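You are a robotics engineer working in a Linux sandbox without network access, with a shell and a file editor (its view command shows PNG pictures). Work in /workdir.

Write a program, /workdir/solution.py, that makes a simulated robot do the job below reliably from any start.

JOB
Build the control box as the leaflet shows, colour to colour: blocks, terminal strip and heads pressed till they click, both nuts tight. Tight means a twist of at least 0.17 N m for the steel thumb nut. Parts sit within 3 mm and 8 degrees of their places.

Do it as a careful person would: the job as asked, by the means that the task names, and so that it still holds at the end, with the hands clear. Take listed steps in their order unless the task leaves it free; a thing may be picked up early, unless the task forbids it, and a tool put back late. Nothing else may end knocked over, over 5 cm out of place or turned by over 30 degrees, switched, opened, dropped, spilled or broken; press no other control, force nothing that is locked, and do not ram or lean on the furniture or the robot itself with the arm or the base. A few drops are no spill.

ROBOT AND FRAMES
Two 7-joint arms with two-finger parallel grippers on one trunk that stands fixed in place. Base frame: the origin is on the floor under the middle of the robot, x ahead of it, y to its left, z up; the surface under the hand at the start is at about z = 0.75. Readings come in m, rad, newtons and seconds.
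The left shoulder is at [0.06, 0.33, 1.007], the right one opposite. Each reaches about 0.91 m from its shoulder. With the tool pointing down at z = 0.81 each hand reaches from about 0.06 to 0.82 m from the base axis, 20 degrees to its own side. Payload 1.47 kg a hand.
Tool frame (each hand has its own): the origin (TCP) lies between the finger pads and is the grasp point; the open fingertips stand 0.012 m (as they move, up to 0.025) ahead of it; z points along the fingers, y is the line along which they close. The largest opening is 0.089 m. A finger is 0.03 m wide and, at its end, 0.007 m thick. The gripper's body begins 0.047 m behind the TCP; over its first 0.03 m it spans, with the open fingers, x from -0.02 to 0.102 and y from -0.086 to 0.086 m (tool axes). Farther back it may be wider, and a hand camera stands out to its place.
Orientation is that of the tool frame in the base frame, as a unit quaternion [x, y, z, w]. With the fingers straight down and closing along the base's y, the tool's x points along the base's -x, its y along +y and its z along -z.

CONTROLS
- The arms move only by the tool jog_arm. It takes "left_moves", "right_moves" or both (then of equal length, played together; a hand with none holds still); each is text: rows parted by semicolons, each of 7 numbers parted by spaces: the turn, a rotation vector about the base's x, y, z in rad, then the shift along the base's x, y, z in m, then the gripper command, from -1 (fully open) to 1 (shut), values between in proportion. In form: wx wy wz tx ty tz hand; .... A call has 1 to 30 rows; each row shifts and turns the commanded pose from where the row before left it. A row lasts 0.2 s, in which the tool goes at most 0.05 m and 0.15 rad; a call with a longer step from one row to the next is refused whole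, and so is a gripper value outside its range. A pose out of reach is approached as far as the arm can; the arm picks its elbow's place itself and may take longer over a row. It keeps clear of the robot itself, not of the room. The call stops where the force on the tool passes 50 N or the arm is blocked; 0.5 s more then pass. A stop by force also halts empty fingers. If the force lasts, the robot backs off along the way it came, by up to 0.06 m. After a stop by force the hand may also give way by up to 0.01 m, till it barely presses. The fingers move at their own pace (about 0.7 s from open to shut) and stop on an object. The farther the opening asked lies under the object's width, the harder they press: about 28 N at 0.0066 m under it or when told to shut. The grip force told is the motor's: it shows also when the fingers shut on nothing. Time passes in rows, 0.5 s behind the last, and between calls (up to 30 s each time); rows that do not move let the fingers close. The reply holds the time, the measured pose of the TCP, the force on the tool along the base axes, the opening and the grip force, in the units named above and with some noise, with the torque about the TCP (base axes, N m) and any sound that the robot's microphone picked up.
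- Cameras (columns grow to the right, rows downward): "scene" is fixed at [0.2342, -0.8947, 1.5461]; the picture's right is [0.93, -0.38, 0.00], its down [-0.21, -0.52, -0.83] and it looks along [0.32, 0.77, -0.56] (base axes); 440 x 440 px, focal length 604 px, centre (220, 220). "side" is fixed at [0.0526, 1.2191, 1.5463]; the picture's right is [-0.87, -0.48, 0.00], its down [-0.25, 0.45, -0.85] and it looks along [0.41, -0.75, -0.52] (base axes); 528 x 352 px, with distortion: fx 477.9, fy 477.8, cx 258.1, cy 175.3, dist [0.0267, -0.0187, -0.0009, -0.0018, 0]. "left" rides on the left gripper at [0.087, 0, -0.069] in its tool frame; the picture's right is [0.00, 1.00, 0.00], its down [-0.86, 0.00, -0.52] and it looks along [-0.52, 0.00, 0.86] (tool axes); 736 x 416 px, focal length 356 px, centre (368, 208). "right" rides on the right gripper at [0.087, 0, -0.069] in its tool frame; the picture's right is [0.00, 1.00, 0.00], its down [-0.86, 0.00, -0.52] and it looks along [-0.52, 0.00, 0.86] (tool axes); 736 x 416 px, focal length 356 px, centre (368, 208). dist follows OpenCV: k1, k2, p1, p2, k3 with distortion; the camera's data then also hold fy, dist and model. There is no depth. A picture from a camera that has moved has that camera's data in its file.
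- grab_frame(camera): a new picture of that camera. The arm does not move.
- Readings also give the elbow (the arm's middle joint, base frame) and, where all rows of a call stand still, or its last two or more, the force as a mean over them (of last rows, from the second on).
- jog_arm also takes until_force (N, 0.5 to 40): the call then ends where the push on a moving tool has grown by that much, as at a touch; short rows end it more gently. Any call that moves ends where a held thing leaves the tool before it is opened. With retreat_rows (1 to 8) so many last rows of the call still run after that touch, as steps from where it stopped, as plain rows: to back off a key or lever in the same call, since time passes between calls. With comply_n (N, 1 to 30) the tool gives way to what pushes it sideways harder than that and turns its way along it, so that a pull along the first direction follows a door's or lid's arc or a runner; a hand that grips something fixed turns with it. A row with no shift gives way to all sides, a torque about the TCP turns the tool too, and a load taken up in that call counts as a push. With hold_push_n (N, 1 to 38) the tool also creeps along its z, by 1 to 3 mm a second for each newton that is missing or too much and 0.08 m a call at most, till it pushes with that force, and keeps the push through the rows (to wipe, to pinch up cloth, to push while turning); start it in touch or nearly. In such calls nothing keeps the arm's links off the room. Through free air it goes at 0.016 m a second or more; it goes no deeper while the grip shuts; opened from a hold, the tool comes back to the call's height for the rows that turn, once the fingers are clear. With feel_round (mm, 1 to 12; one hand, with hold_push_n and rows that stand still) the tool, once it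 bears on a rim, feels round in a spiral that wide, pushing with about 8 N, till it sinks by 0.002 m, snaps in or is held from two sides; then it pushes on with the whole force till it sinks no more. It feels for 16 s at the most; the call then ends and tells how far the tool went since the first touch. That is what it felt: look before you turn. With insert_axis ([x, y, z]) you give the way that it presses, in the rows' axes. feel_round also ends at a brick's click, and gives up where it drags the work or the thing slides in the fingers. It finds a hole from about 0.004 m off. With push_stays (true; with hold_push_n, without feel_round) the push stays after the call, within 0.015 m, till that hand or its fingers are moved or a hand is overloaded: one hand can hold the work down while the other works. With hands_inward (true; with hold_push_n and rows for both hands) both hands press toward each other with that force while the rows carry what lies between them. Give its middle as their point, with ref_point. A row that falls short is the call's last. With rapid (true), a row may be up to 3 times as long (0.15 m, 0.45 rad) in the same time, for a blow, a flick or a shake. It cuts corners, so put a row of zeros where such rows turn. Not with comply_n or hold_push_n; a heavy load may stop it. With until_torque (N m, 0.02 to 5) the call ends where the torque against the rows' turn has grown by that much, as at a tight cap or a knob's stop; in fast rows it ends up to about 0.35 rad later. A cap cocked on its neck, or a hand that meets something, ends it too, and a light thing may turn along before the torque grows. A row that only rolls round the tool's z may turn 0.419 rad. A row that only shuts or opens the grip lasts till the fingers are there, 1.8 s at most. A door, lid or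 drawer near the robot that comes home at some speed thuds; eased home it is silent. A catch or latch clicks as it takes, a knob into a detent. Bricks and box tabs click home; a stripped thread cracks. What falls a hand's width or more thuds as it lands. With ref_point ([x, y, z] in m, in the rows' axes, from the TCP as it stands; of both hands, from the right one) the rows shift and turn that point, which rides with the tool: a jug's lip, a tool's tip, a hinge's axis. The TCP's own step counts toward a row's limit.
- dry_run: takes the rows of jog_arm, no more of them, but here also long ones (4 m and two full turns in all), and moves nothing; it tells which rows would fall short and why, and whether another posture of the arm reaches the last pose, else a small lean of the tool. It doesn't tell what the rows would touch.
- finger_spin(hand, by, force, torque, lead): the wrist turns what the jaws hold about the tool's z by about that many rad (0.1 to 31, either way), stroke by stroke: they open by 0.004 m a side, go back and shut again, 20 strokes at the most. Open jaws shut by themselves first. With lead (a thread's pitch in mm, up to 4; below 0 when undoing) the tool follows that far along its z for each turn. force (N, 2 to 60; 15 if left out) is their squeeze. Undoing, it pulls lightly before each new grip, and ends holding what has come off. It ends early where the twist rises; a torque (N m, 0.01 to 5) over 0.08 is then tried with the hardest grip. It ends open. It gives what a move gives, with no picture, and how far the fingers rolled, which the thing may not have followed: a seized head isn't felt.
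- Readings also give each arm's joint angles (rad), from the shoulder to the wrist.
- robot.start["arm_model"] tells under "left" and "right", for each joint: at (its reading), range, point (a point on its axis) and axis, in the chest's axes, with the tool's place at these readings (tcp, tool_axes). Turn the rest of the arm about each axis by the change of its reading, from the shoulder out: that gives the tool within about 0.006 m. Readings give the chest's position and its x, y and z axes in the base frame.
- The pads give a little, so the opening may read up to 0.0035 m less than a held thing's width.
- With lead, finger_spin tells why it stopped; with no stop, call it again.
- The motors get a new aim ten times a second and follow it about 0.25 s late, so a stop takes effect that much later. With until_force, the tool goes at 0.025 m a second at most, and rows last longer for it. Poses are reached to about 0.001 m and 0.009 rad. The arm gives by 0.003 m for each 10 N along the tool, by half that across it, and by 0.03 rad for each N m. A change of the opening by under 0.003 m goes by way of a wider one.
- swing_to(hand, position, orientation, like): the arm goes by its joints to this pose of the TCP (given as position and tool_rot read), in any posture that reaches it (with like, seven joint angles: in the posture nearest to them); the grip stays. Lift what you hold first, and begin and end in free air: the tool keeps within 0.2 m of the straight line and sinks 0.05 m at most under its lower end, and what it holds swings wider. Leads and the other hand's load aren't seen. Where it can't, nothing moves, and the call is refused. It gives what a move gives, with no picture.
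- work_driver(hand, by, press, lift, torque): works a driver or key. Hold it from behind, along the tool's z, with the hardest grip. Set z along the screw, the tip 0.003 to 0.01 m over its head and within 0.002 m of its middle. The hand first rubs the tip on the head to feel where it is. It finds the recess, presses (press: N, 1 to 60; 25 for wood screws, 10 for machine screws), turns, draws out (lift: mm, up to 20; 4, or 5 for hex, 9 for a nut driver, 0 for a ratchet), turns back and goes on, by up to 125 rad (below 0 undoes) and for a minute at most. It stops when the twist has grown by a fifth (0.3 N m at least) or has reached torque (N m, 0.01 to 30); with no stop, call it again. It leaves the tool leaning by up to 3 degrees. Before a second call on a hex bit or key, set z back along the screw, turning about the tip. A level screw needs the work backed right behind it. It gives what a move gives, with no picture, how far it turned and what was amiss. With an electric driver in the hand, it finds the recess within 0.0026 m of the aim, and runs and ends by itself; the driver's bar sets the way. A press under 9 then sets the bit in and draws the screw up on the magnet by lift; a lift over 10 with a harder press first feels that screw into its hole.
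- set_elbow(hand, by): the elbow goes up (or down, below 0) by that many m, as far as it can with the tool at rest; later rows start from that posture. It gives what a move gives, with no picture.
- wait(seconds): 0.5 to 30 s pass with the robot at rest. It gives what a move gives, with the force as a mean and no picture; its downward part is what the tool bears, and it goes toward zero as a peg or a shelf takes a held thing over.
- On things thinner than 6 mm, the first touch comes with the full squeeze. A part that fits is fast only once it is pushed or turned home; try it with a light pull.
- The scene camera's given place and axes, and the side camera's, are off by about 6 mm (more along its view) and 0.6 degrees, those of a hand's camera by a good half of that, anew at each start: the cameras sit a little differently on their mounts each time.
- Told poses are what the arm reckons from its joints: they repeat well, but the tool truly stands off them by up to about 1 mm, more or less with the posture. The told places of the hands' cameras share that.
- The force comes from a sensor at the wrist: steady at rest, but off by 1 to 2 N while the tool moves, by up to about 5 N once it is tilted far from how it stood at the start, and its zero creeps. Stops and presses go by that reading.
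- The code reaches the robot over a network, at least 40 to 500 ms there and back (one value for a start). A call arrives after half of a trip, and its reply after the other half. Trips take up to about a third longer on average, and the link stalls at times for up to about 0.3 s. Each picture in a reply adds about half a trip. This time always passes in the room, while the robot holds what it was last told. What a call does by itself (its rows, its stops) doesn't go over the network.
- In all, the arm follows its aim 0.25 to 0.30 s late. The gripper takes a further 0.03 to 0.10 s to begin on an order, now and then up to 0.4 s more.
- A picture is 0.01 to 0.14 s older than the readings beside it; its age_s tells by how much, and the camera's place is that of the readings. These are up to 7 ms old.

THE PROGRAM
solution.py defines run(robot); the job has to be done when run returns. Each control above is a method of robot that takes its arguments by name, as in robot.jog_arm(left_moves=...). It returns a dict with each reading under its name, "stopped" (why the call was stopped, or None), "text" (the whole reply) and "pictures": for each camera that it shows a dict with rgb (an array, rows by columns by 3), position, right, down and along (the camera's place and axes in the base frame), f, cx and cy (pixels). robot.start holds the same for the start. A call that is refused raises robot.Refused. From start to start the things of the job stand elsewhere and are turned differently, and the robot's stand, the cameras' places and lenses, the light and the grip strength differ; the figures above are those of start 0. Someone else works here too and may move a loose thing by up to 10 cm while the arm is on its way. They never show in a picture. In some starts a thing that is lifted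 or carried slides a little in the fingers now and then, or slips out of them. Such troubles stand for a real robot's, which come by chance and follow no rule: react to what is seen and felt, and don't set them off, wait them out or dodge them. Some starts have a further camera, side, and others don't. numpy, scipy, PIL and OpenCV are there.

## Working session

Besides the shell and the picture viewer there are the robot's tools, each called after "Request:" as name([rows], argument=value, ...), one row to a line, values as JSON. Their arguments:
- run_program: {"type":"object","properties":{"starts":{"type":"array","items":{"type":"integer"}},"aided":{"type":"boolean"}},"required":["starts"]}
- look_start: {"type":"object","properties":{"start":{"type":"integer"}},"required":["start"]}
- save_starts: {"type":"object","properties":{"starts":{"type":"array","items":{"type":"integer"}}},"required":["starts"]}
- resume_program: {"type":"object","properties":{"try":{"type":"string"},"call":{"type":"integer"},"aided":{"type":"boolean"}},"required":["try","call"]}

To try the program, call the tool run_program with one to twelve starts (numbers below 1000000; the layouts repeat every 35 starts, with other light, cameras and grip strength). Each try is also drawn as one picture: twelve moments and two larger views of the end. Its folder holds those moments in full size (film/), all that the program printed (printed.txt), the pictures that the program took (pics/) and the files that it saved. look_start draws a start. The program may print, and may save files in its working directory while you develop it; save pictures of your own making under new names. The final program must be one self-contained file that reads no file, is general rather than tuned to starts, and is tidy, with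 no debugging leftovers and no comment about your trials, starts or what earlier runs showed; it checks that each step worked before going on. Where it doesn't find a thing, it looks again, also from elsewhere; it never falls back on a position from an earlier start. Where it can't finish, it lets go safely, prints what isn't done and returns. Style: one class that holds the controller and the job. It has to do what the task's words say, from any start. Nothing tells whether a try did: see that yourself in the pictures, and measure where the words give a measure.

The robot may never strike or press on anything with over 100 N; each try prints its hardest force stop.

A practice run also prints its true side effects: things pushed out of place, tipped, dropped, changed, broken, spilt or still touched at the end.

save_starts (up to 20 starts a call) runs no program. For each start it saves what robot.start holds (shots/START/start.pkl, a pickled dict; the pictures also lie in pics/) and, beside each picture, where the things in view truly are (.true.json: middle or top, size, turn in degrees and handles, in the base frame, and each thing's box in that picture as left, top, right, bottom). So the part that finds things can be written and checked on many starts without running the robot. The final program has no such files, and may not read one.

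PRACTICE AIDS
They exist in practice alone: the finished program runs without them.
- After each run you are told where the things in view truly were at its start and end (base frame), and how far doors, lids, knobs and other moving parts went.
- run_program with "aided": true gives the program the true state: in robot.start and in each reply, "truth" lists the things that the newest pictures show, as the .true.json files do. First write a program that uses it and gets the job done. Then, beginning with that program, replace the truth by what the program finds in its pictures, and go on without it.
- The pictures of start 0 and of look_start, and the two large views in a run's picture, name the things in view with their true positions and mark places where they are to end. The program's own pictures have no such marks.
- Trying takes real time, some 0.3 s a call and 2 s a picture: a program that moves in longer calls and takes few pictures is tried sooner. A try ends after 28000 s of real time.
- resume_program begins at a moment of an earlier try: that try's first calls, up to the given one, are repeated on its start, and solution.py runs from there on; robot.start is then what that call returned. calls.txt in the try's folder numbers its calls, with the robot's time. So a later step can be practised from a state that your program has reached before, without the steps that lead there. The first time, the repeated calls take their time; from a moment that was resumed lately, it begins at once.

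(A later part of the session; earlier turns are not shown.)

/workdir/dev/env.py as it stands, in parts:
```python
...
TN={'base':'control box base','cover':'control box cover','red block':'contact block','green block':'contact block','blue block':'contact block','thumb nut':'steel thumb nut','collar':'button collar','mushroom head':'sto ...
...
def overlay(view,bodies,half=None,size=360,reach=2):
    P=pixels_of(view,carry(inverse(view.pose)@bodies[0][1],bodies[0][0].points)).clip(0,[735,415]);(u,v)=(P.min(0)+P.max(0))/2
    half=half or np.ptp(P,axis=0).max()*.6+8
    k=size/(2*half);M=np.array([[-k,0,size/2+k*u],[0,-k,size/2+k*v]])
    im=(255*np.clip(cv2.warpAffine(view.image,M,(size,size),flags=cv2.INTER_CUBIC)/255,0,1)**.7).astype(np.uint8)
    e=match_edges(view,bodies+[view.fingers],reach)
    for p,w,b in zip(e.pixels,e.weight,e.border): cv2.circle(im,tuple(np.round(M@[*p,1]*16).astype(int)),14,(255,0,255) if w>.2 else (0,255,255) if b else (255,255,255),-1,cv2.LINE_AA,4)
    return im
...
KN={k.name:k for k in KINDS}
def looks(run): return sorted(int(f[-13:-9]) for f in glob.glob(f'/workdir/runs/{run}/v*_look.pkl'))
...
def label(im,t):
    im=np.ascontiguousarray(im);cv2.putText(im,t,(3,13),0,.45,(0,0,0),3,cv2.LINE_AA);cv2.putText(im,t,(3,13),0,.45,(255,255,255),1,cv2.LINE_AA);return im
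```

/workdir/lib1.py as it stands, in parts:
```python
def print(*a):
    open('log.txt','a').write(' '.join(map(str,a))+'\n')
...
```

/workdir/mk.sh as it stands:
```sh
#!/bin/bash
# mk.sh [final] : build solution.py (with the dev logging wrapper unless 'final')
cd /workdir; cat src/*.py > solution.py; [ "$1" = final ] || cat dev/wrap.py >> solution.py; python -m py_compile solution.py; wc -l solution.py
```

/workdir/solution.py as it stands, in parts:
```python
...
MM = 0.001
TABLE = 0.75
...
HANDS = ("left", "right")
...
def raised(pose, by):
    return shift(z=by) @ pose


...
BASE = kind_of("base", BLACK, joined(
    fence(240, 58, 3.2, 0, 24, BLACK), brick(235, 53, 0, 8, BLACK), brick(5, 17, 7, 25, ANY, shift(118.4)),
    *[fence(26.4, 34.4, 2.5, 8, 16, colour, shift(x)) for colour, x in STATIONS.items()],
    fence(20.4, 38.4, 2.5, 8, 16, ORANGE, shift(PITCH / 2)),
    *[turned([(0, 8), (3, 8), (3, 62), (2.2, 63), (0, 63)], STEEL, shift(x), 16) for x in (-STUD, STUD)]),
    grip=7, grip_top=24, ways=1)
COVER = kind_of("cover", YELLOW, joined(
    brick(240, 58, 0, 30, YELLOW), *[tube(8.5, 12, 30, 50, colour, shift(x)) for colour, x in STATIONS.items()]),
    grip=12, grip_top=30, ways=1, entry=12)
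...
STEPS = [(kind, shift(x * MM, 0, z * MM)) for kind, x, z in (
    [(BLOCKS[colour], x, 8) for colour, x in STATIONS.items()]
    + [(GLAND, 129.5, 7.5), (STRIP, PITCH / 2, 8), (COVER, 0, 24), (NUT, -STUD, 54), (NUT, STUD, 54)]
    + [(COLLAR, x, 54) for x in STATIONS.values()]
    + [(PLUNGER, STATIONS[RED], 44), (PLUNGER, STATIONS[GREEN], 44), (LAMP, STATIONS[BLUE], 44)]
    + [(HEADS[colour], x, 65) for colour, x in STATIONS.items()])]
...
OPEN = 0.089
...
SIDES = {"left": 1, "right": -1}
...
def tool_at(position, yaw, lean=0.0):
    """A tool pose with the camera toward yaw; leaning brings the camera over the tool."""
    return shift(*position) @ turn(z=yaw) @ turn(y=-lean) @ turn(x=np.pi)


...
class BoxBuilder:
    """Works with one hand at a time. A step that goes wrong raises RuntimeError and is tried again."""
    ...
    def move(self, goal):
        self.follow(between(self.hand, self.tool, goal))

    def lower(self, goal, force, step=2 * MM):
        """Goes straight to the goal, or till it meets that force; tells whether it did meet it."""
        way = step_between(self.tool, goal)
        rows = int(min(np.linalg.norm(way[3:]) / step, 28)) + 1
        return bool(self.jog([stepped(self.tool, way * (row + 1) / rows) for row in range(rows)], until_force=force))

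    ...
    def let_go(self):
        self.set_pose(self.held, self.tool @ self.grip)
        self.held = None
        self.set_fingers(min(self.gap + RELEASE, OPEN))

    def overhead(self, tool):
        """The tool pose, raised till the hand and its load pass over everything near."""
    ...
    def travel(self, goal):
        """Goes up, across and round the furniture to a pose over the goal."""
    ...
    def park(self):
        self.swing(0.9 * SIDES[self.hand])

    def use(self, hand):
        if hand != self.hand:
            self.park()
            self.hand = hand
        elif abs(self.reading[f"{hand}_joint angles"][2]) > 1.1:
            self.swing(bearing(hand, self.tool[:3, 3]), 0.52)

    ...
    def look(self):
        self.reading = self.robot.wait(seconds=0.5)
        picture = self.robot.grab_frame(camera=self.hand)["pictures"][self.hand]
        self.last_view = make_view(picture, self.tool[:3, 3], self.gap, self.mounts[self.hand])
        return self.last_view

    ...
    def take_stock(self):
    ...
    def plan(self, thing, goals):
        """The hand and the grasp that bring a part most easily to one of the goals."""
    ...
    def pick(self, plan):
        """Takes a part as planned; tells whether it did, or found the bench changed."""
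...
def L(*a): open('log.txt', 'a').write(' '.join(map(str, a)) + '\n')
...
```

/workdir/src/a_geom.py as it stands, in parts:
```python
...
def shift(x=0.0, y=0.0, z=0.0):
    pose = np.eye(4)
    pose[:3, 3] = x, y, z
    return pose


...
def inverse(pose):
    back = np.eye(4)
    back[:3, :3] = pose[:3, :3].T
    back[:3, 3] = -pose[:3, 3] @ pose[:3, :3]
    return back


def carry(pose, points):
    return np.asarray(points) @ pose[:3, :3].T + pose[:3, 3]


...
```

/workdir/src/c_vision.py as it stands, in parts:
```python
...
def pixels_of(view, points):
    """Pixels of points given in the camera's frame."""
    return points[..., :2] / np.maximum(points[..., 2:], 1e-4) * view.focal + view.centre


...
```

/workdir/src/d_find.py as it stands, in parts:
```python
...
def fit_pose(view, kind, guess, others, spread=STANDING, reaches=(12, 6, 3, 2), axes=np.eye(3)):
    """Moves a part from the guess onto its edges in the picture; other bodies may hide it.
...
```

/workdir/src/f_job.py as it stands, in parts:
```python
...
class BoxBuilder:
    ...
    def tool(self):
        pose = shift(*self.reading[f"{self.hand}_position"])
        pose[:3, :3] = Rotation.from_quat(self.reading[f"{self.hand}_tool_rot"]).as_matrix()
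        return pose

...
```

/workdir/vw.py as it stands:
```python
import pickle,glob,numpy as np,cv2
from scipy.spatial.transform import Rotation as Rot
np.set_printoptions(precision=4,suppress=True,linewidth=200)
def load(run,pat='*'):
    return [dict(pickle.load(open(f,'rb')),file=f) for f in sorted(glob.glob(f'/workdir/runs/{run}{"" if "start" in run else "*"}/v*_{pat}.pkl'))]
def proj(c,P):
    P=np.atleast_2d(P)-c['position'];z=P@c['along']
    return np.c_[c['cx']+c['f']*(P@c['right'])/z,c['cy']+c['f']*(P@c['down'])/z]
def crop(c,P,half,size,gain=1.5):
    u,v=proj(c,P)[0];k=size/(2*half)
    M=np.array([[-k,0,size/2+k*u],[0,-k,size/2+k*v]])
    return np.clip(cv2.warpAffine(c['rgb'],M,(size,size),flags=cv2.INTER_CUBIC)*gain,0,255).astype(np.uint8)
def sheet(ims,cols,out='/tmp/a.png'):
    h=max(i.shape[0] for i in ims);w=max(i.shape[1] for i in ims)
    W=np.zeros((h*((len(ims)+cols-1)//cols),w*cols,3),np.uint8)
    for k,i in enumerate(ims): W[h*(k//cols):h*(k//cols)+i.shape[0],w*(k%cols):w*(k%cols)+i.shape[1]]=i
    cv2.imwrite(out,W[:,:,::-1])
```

View /tmp/a.png

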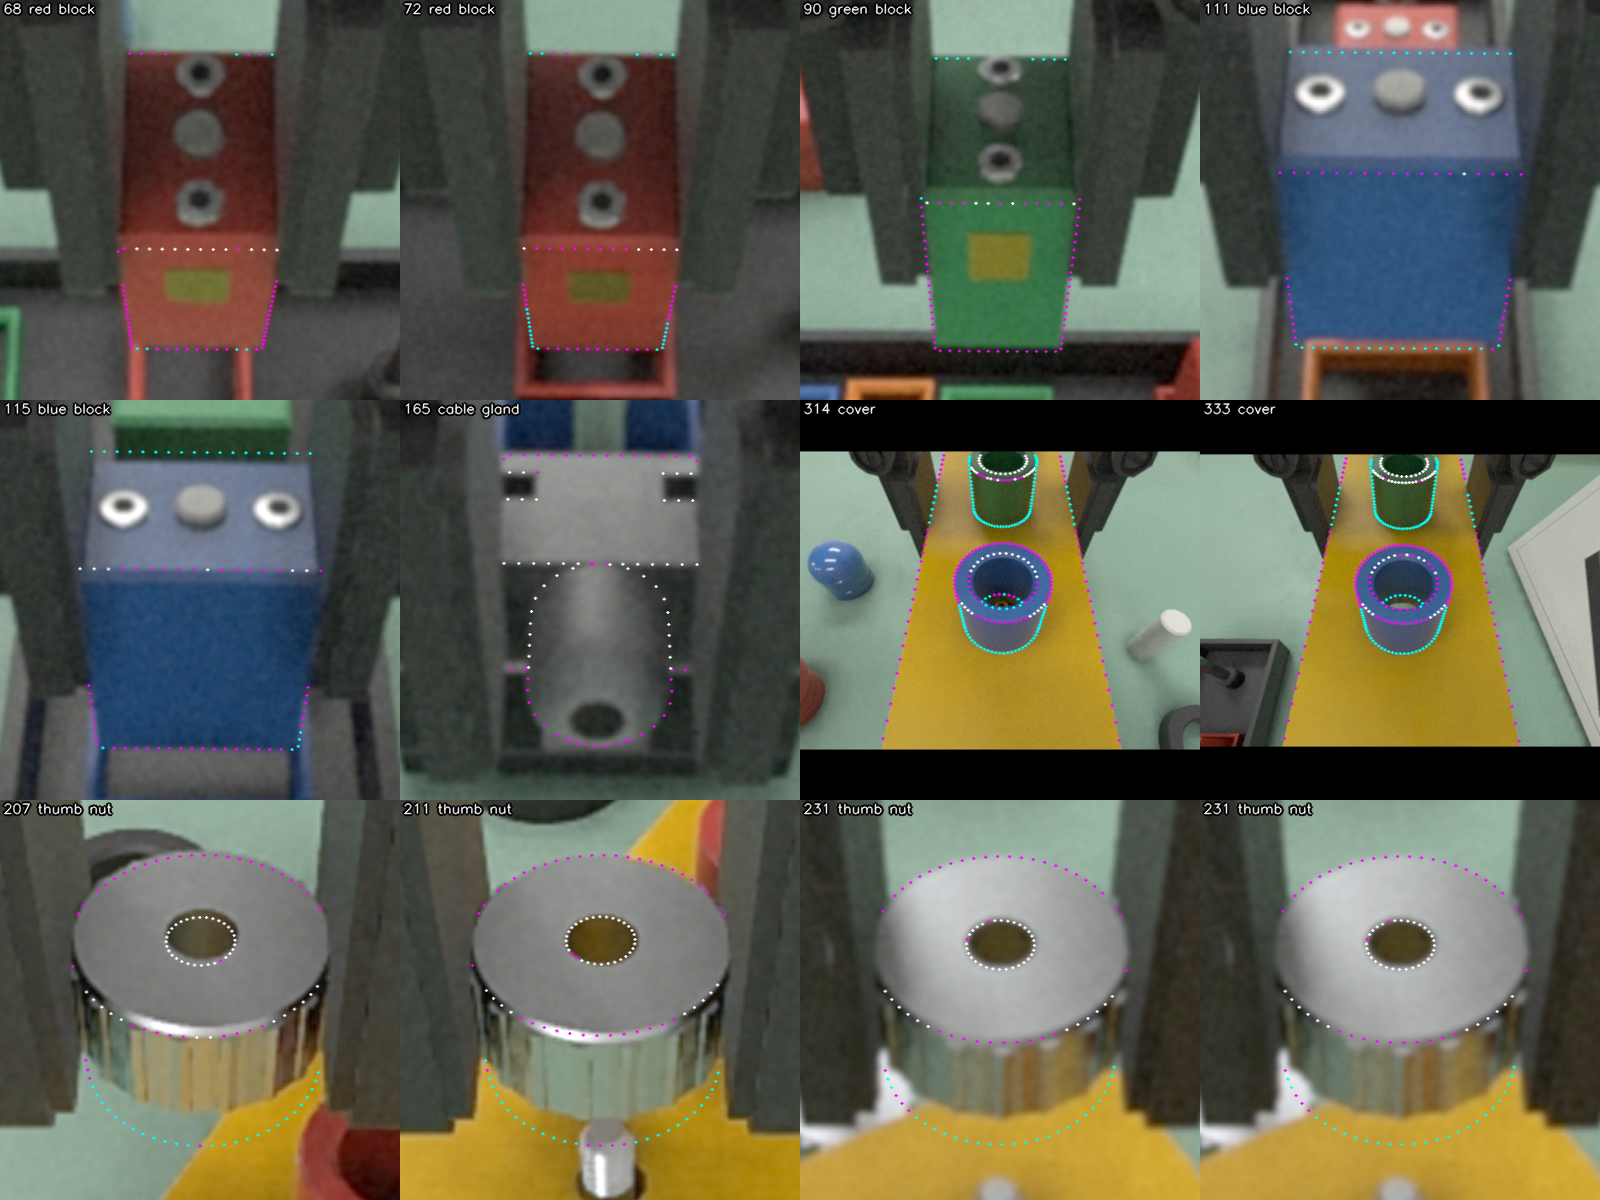

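```bash
cd /workdir && export OMP_NUM_THREADS=1 && cat > dev/slide.py <<'EOF'
exec(open('/workdir/dev/env.py').read())
def tru(v,name,near):
    c=[t for t in v['truth'] or [] if t['name']==TN.get(name,name)]
    return min(c,key=lambda t:np.linalg.norm(np.array(t['centre'])-near),default=None)
if __name__=='__main__':
  for run in sys.argv[1:]:
    print(run);last=None
    for n in looks(run):
        v=pickle.load(open(f'/workdir/runs/{run}/v{n:04d}_look.pkl','rb'));d=v['state']
        if d['held'] is None:
            if last: print()
            last=None;continue
        h=v['hand'];T=shift(*v['read'][h+'_position']);T[:3,:3]=Rotation.from_quat(v['read'][h+'_tool_rot']).as_matrix()
        name=d['things'][d['held']]['kind'];P=T@d['grip'];t=tru(v,name,P[:3,3])
        if not last: print('  ',name,end=' ')
        last=name
        if t: print(n,(carry(inverse(T),t['centre'])*1000).round(1),end=' ')
    print()
EOF
python dev/slide.py 012_start5 012_start2 | cut -c1-200 | head -24; python - <<'EOF'
import pickle
v=pickle.load(open('/workdir/runs/012_start2/v0231_look.pkl','rb'))
for t in v['truth'][:20]: print({k:x for k,x in t.items() if k!='box'})
EOF
sed -n '/^== cable gland x130  #152/,/^== cable gland x130  #160/p' runs/012_start5/log.txt | cut -c1-250
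```

```text
012_start5
   red block 68 [ 0.4 -0.6 24.7] 72 [-0.1 -0.  24.1] 81 [ 0.  -0.  23.9] 90 [-0.  -0.1 24.3] 99 [ 0.5  0.3 23.8] 
   green block 117 [-0.7 -0.6 24.4] 121 [-0.4 -0.2 24.4] 
   blue block 140 [ 0.3  0.  24.2] 144 [ 0.8  0.1 24. ] 
   cable gland 173 [ 7.6  0.2 20.5] 177 [ 7.6 -0.  20.6] 
   terminal strip 198 [ 0.3 -0.2 25.1] 201 [ 0.5  0.2 24.8] 
   terminal strip 214 [ 0.3 -0.6 25.9] 217 [ 0.7 -0.6 26.2] 
   terminal strip 230 [ 0.2 -0.7 26. ] 233 [-0.7  0.2 25.6] 
   terminal strip 246 [-0.6 -0.5 25.6] 249 [ 0.2  0.  26.1] 
   terminal strip 262 [ 0.6 -0.3 25.7] 265 [ 0.3 -0.2 26.2] 
   terminal strip 278 [ 0.3 -0.6 26.5] 281 [ 0.1 -0.1 29.1] 
   terminal strip 294 [ 0.2 -0.3 25. ] 297 [ 0.5 -0.1 25.3] 
   terminal strip 310 [-0.5 -0.6 26.5] 313 [-0.5  0.1 26.6] 
   terminal strip 326 [ 0.4 -0.4 26. ] 329 [ 0.5  0.4 26.3] 
   terminal strip 342 [-0.   0.1 26.9] 345 [-0.3 -0.7 26.4] 
   terminal strip 358 [-0.9 -0.6 26. ] 361 [-0.6 -0.9 26.2] 
   terminal strip 374 [ 0.1 -0.4 26.1] 
012_start2
   red block 68 [-0.7  0.1 24.2] 72 [-0.5 -0.5 24.3] 
   green block 90 [-1.  0. 24.] 94 [-1.2 -0.7 24.2] 
   blue block 113 [ 0.  -0.4 23.8] 117 [-0.4  0.2 23.7] 
   cable gland 138 [-8.5  0.2 20.4] 142 [-8.3  0.1 20.7] 
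   terminal strip 160 [ 1.1 -0.2 27. ] 164 [ 0.6 -0.2 26.4] 
   cover 185 [ 0.8 -0.5  8.3] 189 [ 0.5 -0.5  7.9] 
{'name': 'control box base', 'centre': [0.542, -0.048, 0.781], 'size': [0.24, 0.058, 0.063], 'yaw': 87.0, 'tilt': 0, 'foot_top_z': [0.75, 0.813]}
{'name': 'cable gland', 'centre': [0.549, 0.081, 0.765], 'size': [0.033, 0.022, 0.016], 'yaw': 87.0, 'tilt': 5, 'foot_top_z': [0.756, 0.774]}
{'name': 'control box cover', 'centre': [0.543, -0.049, 0.799], 'size': [0.24, 0.058, 0.05], 'yaw': 87.0, 'tilt': 0, 'foot_top_z': [0.774, 0.824]}
{'name': 'button collar', 'centre': [0.662, -0.298, 0.755], 'size': [0.04, 0.04, 0.01], 'yaw': -117.0, 'tilt': 0, 'foot_top_z': [0.75, 0.76]}
{'name': 'plunger', 'centre': [0.404, -0.126, 0.77], 'size': [0.014, 0.014, 0.04], 'yaw': -57.0, 'tilt': 0, 'foot_top_z': [0.75, 0.79]}
{'name': 'button collar', 'centre': [0.656, -0.112, 0.755], 'size': [0.04, 0.04, 0.01], 'yaw': -163.0, 'tilt': 0, 'foot_top_z': [0.75, 0.76]}
{'name': 'plunger', 'centre': [0.379, -0.198, 0.77], 'size': [0.014, 0.014, 0.04], 'yaw': 152.0, 'tilt': 0, 'foot_top_z': [0.75, 0.79]}
{'name': 'button collar', 'centre': [0.449, -0.009, 0.755], 'size': [0.04, 0.04, 0.01], 'yaw': 14.0, 'tilt': 0, 'foot_top_z': [0.75, 0.76]}
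{'name': 'pilot lamp', 'centre': [0.543, -0.256, 0.77], 'size': [0.014, 0.014, 0.04], 'yaw': -71.0, 'tilt': 0, 'foot_top_z': [0.75, 0.79]}
{'name': 'contact block', 'centre': [0.539, -0.1, 0.776], 'size': [0.02, 0.028, 0.036], 'yaw': -93.0, 'tilt': 0, 'foot_top_z': [0.758, 0.794]}
{'name': 'contact block', 'centre': [0.542, -0.048, 0.776], 'size': [0.02, 0.028, 0.036], 'yaw': -93.0, 'tilt': 0, 'foot_top_z': [0.758, 0.794]}
{'name': 'contact block', 'centre': [0.545, 0.004, 0.776], 'size': [0.02, 0.028, 0.036], 'yaw': 87.0, 'tilt': 0, 'foot_top_z': [0.758, 0.794]}
{'name': 'terminal strip', 'centre': [0.544, -0.022, 0.774], 'size': [0.014, 0.032, 0.032], 'yaw': 87.0, 'tilt': 0, 'foot_top_z': [0.758, 0.79]}
{'name': 'steel thumb nut', 'centre': [0.537, -0.145, 0.847], 'size': [0.024, 0.024, 0.015], 'yaw': -163.0, 'tilt': 0, 'foot_top_z': [0.839, 0.854]}
{'name': 'steel thumb nut', 'centre': [0.528, -0.209, 0.757], 'size': [0.024, 0.024, 0.015], 'yaw': -175.0, 'tilt': 180, 'foot_top_z': [0.75, 0.765]}
{'name': 'stop mushroom', 'centre': [0.442, -0.31, 0.767], 'size': [0.04, 0.04, 0.034], 'yaw': -11.0, 'tilt': 0, 'foot_top_z': [0.75, 0.784]}
== cable gland x130  #152 t 227 cpu 19
  pick cable gland left (0.4647 0.3475 0.7500 y-110.4 t0.0) cost 1.16 lean 0.00 open 36 w 22 -> (0.4618 0.2300 0.7576 y92.2 t0.0)
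      #153 jog_a l  t 228.8 [0.4645, 0.1535, 0.8525] F [-0.1, 0.0, -0.6] gap 0.0352 q -0.2 0.1 0.7 2.3 -0.0 0.7 -1.1  
      #154 jog_a l  t 235.0 [0.4628, 0.3401, 0.84] F [-0.1, 0.0, -0.2] gap 0.0352 q -0.4 -0.0 0.4 2.5 0.0 0.7 1.2  
    #156 look
    ~ locate cable gland sup 0.74 n 94 (0.4650 0.3479 0.7501 y-111.0 t0.0) d [ 0.2 -0.1 -9.5  0.3  0.5  0.1]
    ~ locate cover sup 0.51 n 273 (0.5861 0.3400 0.7504 y-101.4 t0.1) d [1.6 0.5 2.  1.  2.5 0.4]
      #157 jog_a l 5 t 240.1 [0.4625, 0.3412, 0.7938] F [-0.2, 0.0, -0.5] gap 0.0352 q -0.4 0.1 0.4 2.5 -0.1 0.6 1.2  
      #158 jog_a l 5 t 241.6 [0.4626, 0.3406, 0.7779] F [-0.2, 0.0, -0.3] gap 0.0352 q -0.4 0.2 0.4 2.5 -0.1 0.5 1.3  
      #159 jog_a l  t 243.2 [0.4624, 0.3406, 0.7776] F [-0.1, 0.2, -0.4] gap 0.0221 q -0.4 0.2 0.4 2.5 -0.1 0.5 1.3  
      #160 jog_a l  t 249.2 [0.4626, 0.2405, 0.8557] F [0.2, -0.2, -0.5] gap 0.0 q -0.2 -0.0 0.4 2.4 0.0 0.8 -1.3 stopped in row 27 (left hand): the held thing left the tool; the commanded pose is now the measured one 
!! SETBACK #160 in insert RuntimeError('the cable gland slipped out of the fingers')
== cable gland x130  #160 t 249 cpu 19
```

```bash
cd /workdir && ./mk.sh && cat >> solution.py <<'EOF'
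def _build(s):
    s.take_stock()
    done=set()
    for kind,seat in STEPS:
        if kind.name in done or kind.name in ('green block','red block'): continue
        done.add(kind.name)
        if kind is COVER: continue
        try:
            ps=[s.plan(t,[Record(pose=t.pose,cost=0,most_lean=1.1)]) for t in s.things if t.kind is kind]
            p=min(ps,key=cost_of)
            home=p.thing.pose
            if not s.pick(p) and not s.pick(p): continue
            h=s.hand;o=HANDS[1-HANDS.index(h)];sg=SIDES[h]
            back=s.tool
            s.travel(tool_at((0.45,0.12*sg,1.02),-sg*np.pi/2))
            s.move(tool_at((0.45,0.05*sg,1.02),-sg*np.pi/2,1.57))
            s.hand=o;held,s.held=s.held,None;s.openings[o]=OPEN
            s.move(tool_at((0.45,-0.2*sg,1.08),sg*np.pi/2,0.2))
            s.move(tool_at((0.45,-0.058*sg,1.04),sg*np.pi/2,0.2))
            s.look();L('SHOW',kind.name,s.robot.n)
            s.move(tool_at((0.45,-0.075*sg,1.0),sg*np.pi/2,1.2))
            s.move(tool_at((0.45,-0.045*sg,0.96),sg*np.pi/2,1.5))
            s.look()
            s.move(tool_at((0.45,-0.15*sg,1.02),sg*np.pi/2,1.0))
            s.move(tool_at((0.40,-0.55*sg,1.08),0,0))
            s.hand=h;s.held=held
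            s.move(tool_at((0.45,0.12*sg,1.02),-sg*np.pi/2))
            s.travel(back);s.lower(raised(back,-.002),3,4*MM);s.let_go();s.move(s.overhead(s.tool))
        except Exception as e:
            L('FAIL',kind.name,_tb.format_exc());break
    # the cover and base from a low angle
    for t in s.things:
        if t.kind in (COVER,BASE) if False else (t.kind is COVER or t.kind is BASE):
            s.use('left');s.openings['left']=OPEN
            for dx in ((0,) if t.kind is COVER else (0,0.11)):
                c=carry(t.pose,(dx,0,0))
                s.travel(tool_at((c[0]-0.09,c[1],TABLE+0.08),0,0.9));s.look();L('SHOW',t.kind.name,s.robot.n)
    s.park()
BoxBuilder.build=_build
EOF
```

```text
1390 solution.py
```

Request:
run_program(starts=[2], aided=true)

```text
start 2: the program ran to its end; ended at 651 s after 315 calls; force stops 0; side effects: none; picture: runs/013_start2/film.png
truly, at the start (base frame, m): control box base middle [0.542, -0.048, 0.781], turned 87.0 degrees; cable gland middle [0.522, 0.109, 0.758], turned 76.0 degrees; control box cover middle [0.567, 0.424, 0.775], turned -155.0 degrees; button collar middle [0.662, -0.298, 0.755], turned -117.0 degrees; plunger middle [0.404, -0.126, 0.77], turned -57.0 degrees; button collar middle [0.656, -0.112, 0.755], turned -163.0 degrees; plunger middle [0.379, -0.198, 0.77], turned 152.0 degrees; button collar middle [0.449, -0.009, 0.755], turned 14.0 degrees; pilot lamp middle [0.543, -0.256, 0.77], turned -71.0 degrees; contact block middle [0.598, 0.192, 0.768], turned -15.0 degrees; contact block middle [0.514, 0.252, 0.768], turned -148.0 degrees; contact block middle [0.674, 0.241, 0.768], turned -123.0 degrees; terminal strip middle [0.376, -0.003, 0.766], turned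 50.0 degrees; steel thumb nut middle [0.739, -0.161, 0.757], turned 125.0 degrees; steel thumb nut middle [0.432, 0.104, 0.757], turned 22.0 degrees; stop mushroom middle [0.442, -0.31, 0.767], turned -11.0 degrees
truly, at the end (base frame, m): control box base middle [0.542, -0.048, 0.781], turned 87.0 degrees; cable gland middle [0.523, 0.11, 0.758], turned 77.0 degrees; control box cover middle [0.567, 0.424, 0.775], turned -155.0 degrees; button collar middle [0.662, -0.297, 0.755], turned -106.0 degrees; plunger middle [0.403, -0.127, 0.77], turned -50.0 degrees; button collar middle [0.656, -0.112, 0.755], turned -163.0 degrees; plunger middle [0.379, -0.198, 0.77], turned 152.0 degrees; button collar middle [0.449, -0.009, 0.755], turned 14.0 degrees; pilot lamp middle [0.543, -0.256, 0.77], turned -69.0 degrees; contact block middle [0.598, 0.192, 0.768], turned -15.0 degrees; contact block middle [0.514, 0.252, 0.768], turned -148.0 degrees; contact block middle [0.674, 0.24, 0.768], turned -124.0 degrees; terminal strip middle [0.378, -0.004, 0.766], turned 50.0 degrees; steel thumb nut middle [0.739, -0.161, 0.757], turned 125.0 degrees; steel thumb nut middle [0.432, 0.103, 0.757], turned 23.0 degrees; stop mushroom middle [0.436, -0.307, 0.767], turned -9.0 degrees
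```

```bash
cd /workdir && export OMP_NUM_THREADS=1 && grep -E 'SHOW|FAIL' runs/013_start2/log.txt | tr '\n' ';' && cat > dev/show.py <<'EOF'
exec(open('/workdir/dev/env.py').read())
run='013_start2';ims=[]
S=[(' '.join(l.split()[1:-1]),int(l.split()[-1])) for l in open(f'/workdir/runs/{run}/log.txt') if l.startswith('SHOW')]
def shown(name,n):
    b,view,v=look(run,n);b.hand=HANDS[1-HANDS.index(b.hand)];return b,view,b.tool@b.grip
if __name__=='__main__':
  for d in (0,3):
    for name,n in S[:10]:
        b,view,P=shown(name,n+d);k=KN[name]
        u,w=pixels_of(view,carry(inverse(view.pose)@P,(0,0,k.high[2]/2)));half=85;size=320;s=size/2/half
        im=(255*np.clip(cv2.warpAffine(view.image,np.array([[-s,0,size/2+s*u],[0,-s,size/2+s*w]]),(size,size),flags=cv2.INTER_CUBIC)/255,0,1)**.6).astype(np.uint8)
        ims.append(label(im,name))
  sheet(ims,5)
EOF
python dev/show.py
```

```text
SHOW blue block 71;SHOW cable gland 97;SHOW terminal strip 121;SHOW thumb nut 145;SHOW collar 169;SHOW plunger 193;SHOW pilot lamp 217;SHOW mushroom head 241;SHOW start head 265;SHOW lamp lens 291;SHOW base 307;SHOW base 310;SHOW cover 313;
```

View /tmp/a.png

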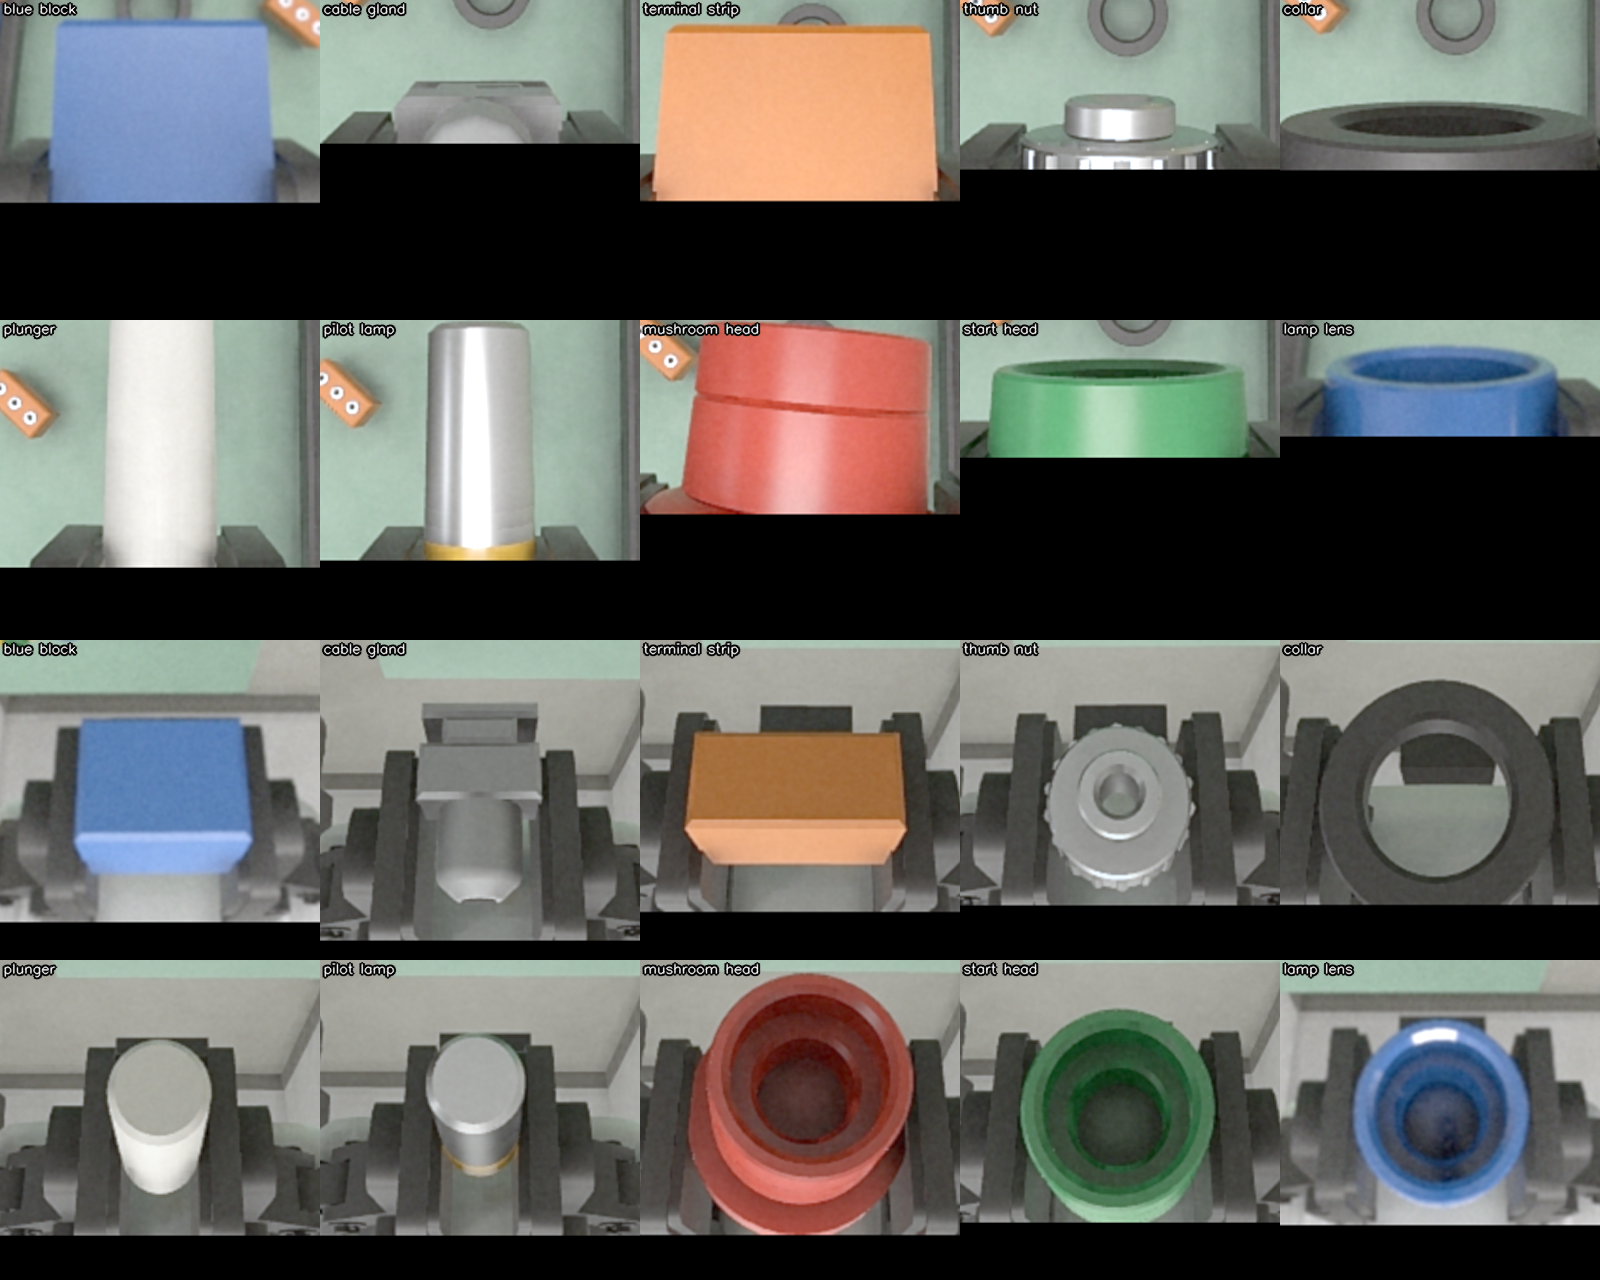

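```bash
cd /workdir && export OMP_NUM_THREADS=1 && python - <<'EOF'
exec(open('/workdir/dev/env.py').read())
run='013_start2';ims=[]
def cropv(view,P,half,size=520):
    u,w=pixels_of(view,carry(inverse(view.pose),P));s=size/2/half
    return (255*np.clip(cv2.warpAffine(view.image,np.array([[-s,0,size/2+s*u],[0,-s,size/2+s*w]]),(size,size),flags=cv2.INTER_CUBIC)/255,0,1)**.55).astype(np.uint8)
b,view,v=look(run,310);ims.append(cropv(view,carry(b.box,(0.108,0,0.02)),75))
b,view,v=look(run,307);ims.append(cropv(view,carry(b.box,(0.02,0,0.01)),100))
b,view,v=look(run,313);c=[t for t in b.things if t.kind is COVER][0];ims.append(cropv(view,carry(c.pose,(0.03,0,0.04)),120))
for name,n in (('mushroom head',228),('start head',252),('cable gland',84)):
    b,view,v=look(run,n);t=[t for t in b.things if t.kind.name==name][0]
    f=fit_pose(view,t.kind,t.pose,[]);ims.append(overlay(view,[(t.kind.mesh,f.pose)],size=520))
sheet(ims,3)
EOF
```

```text
(no output)
```

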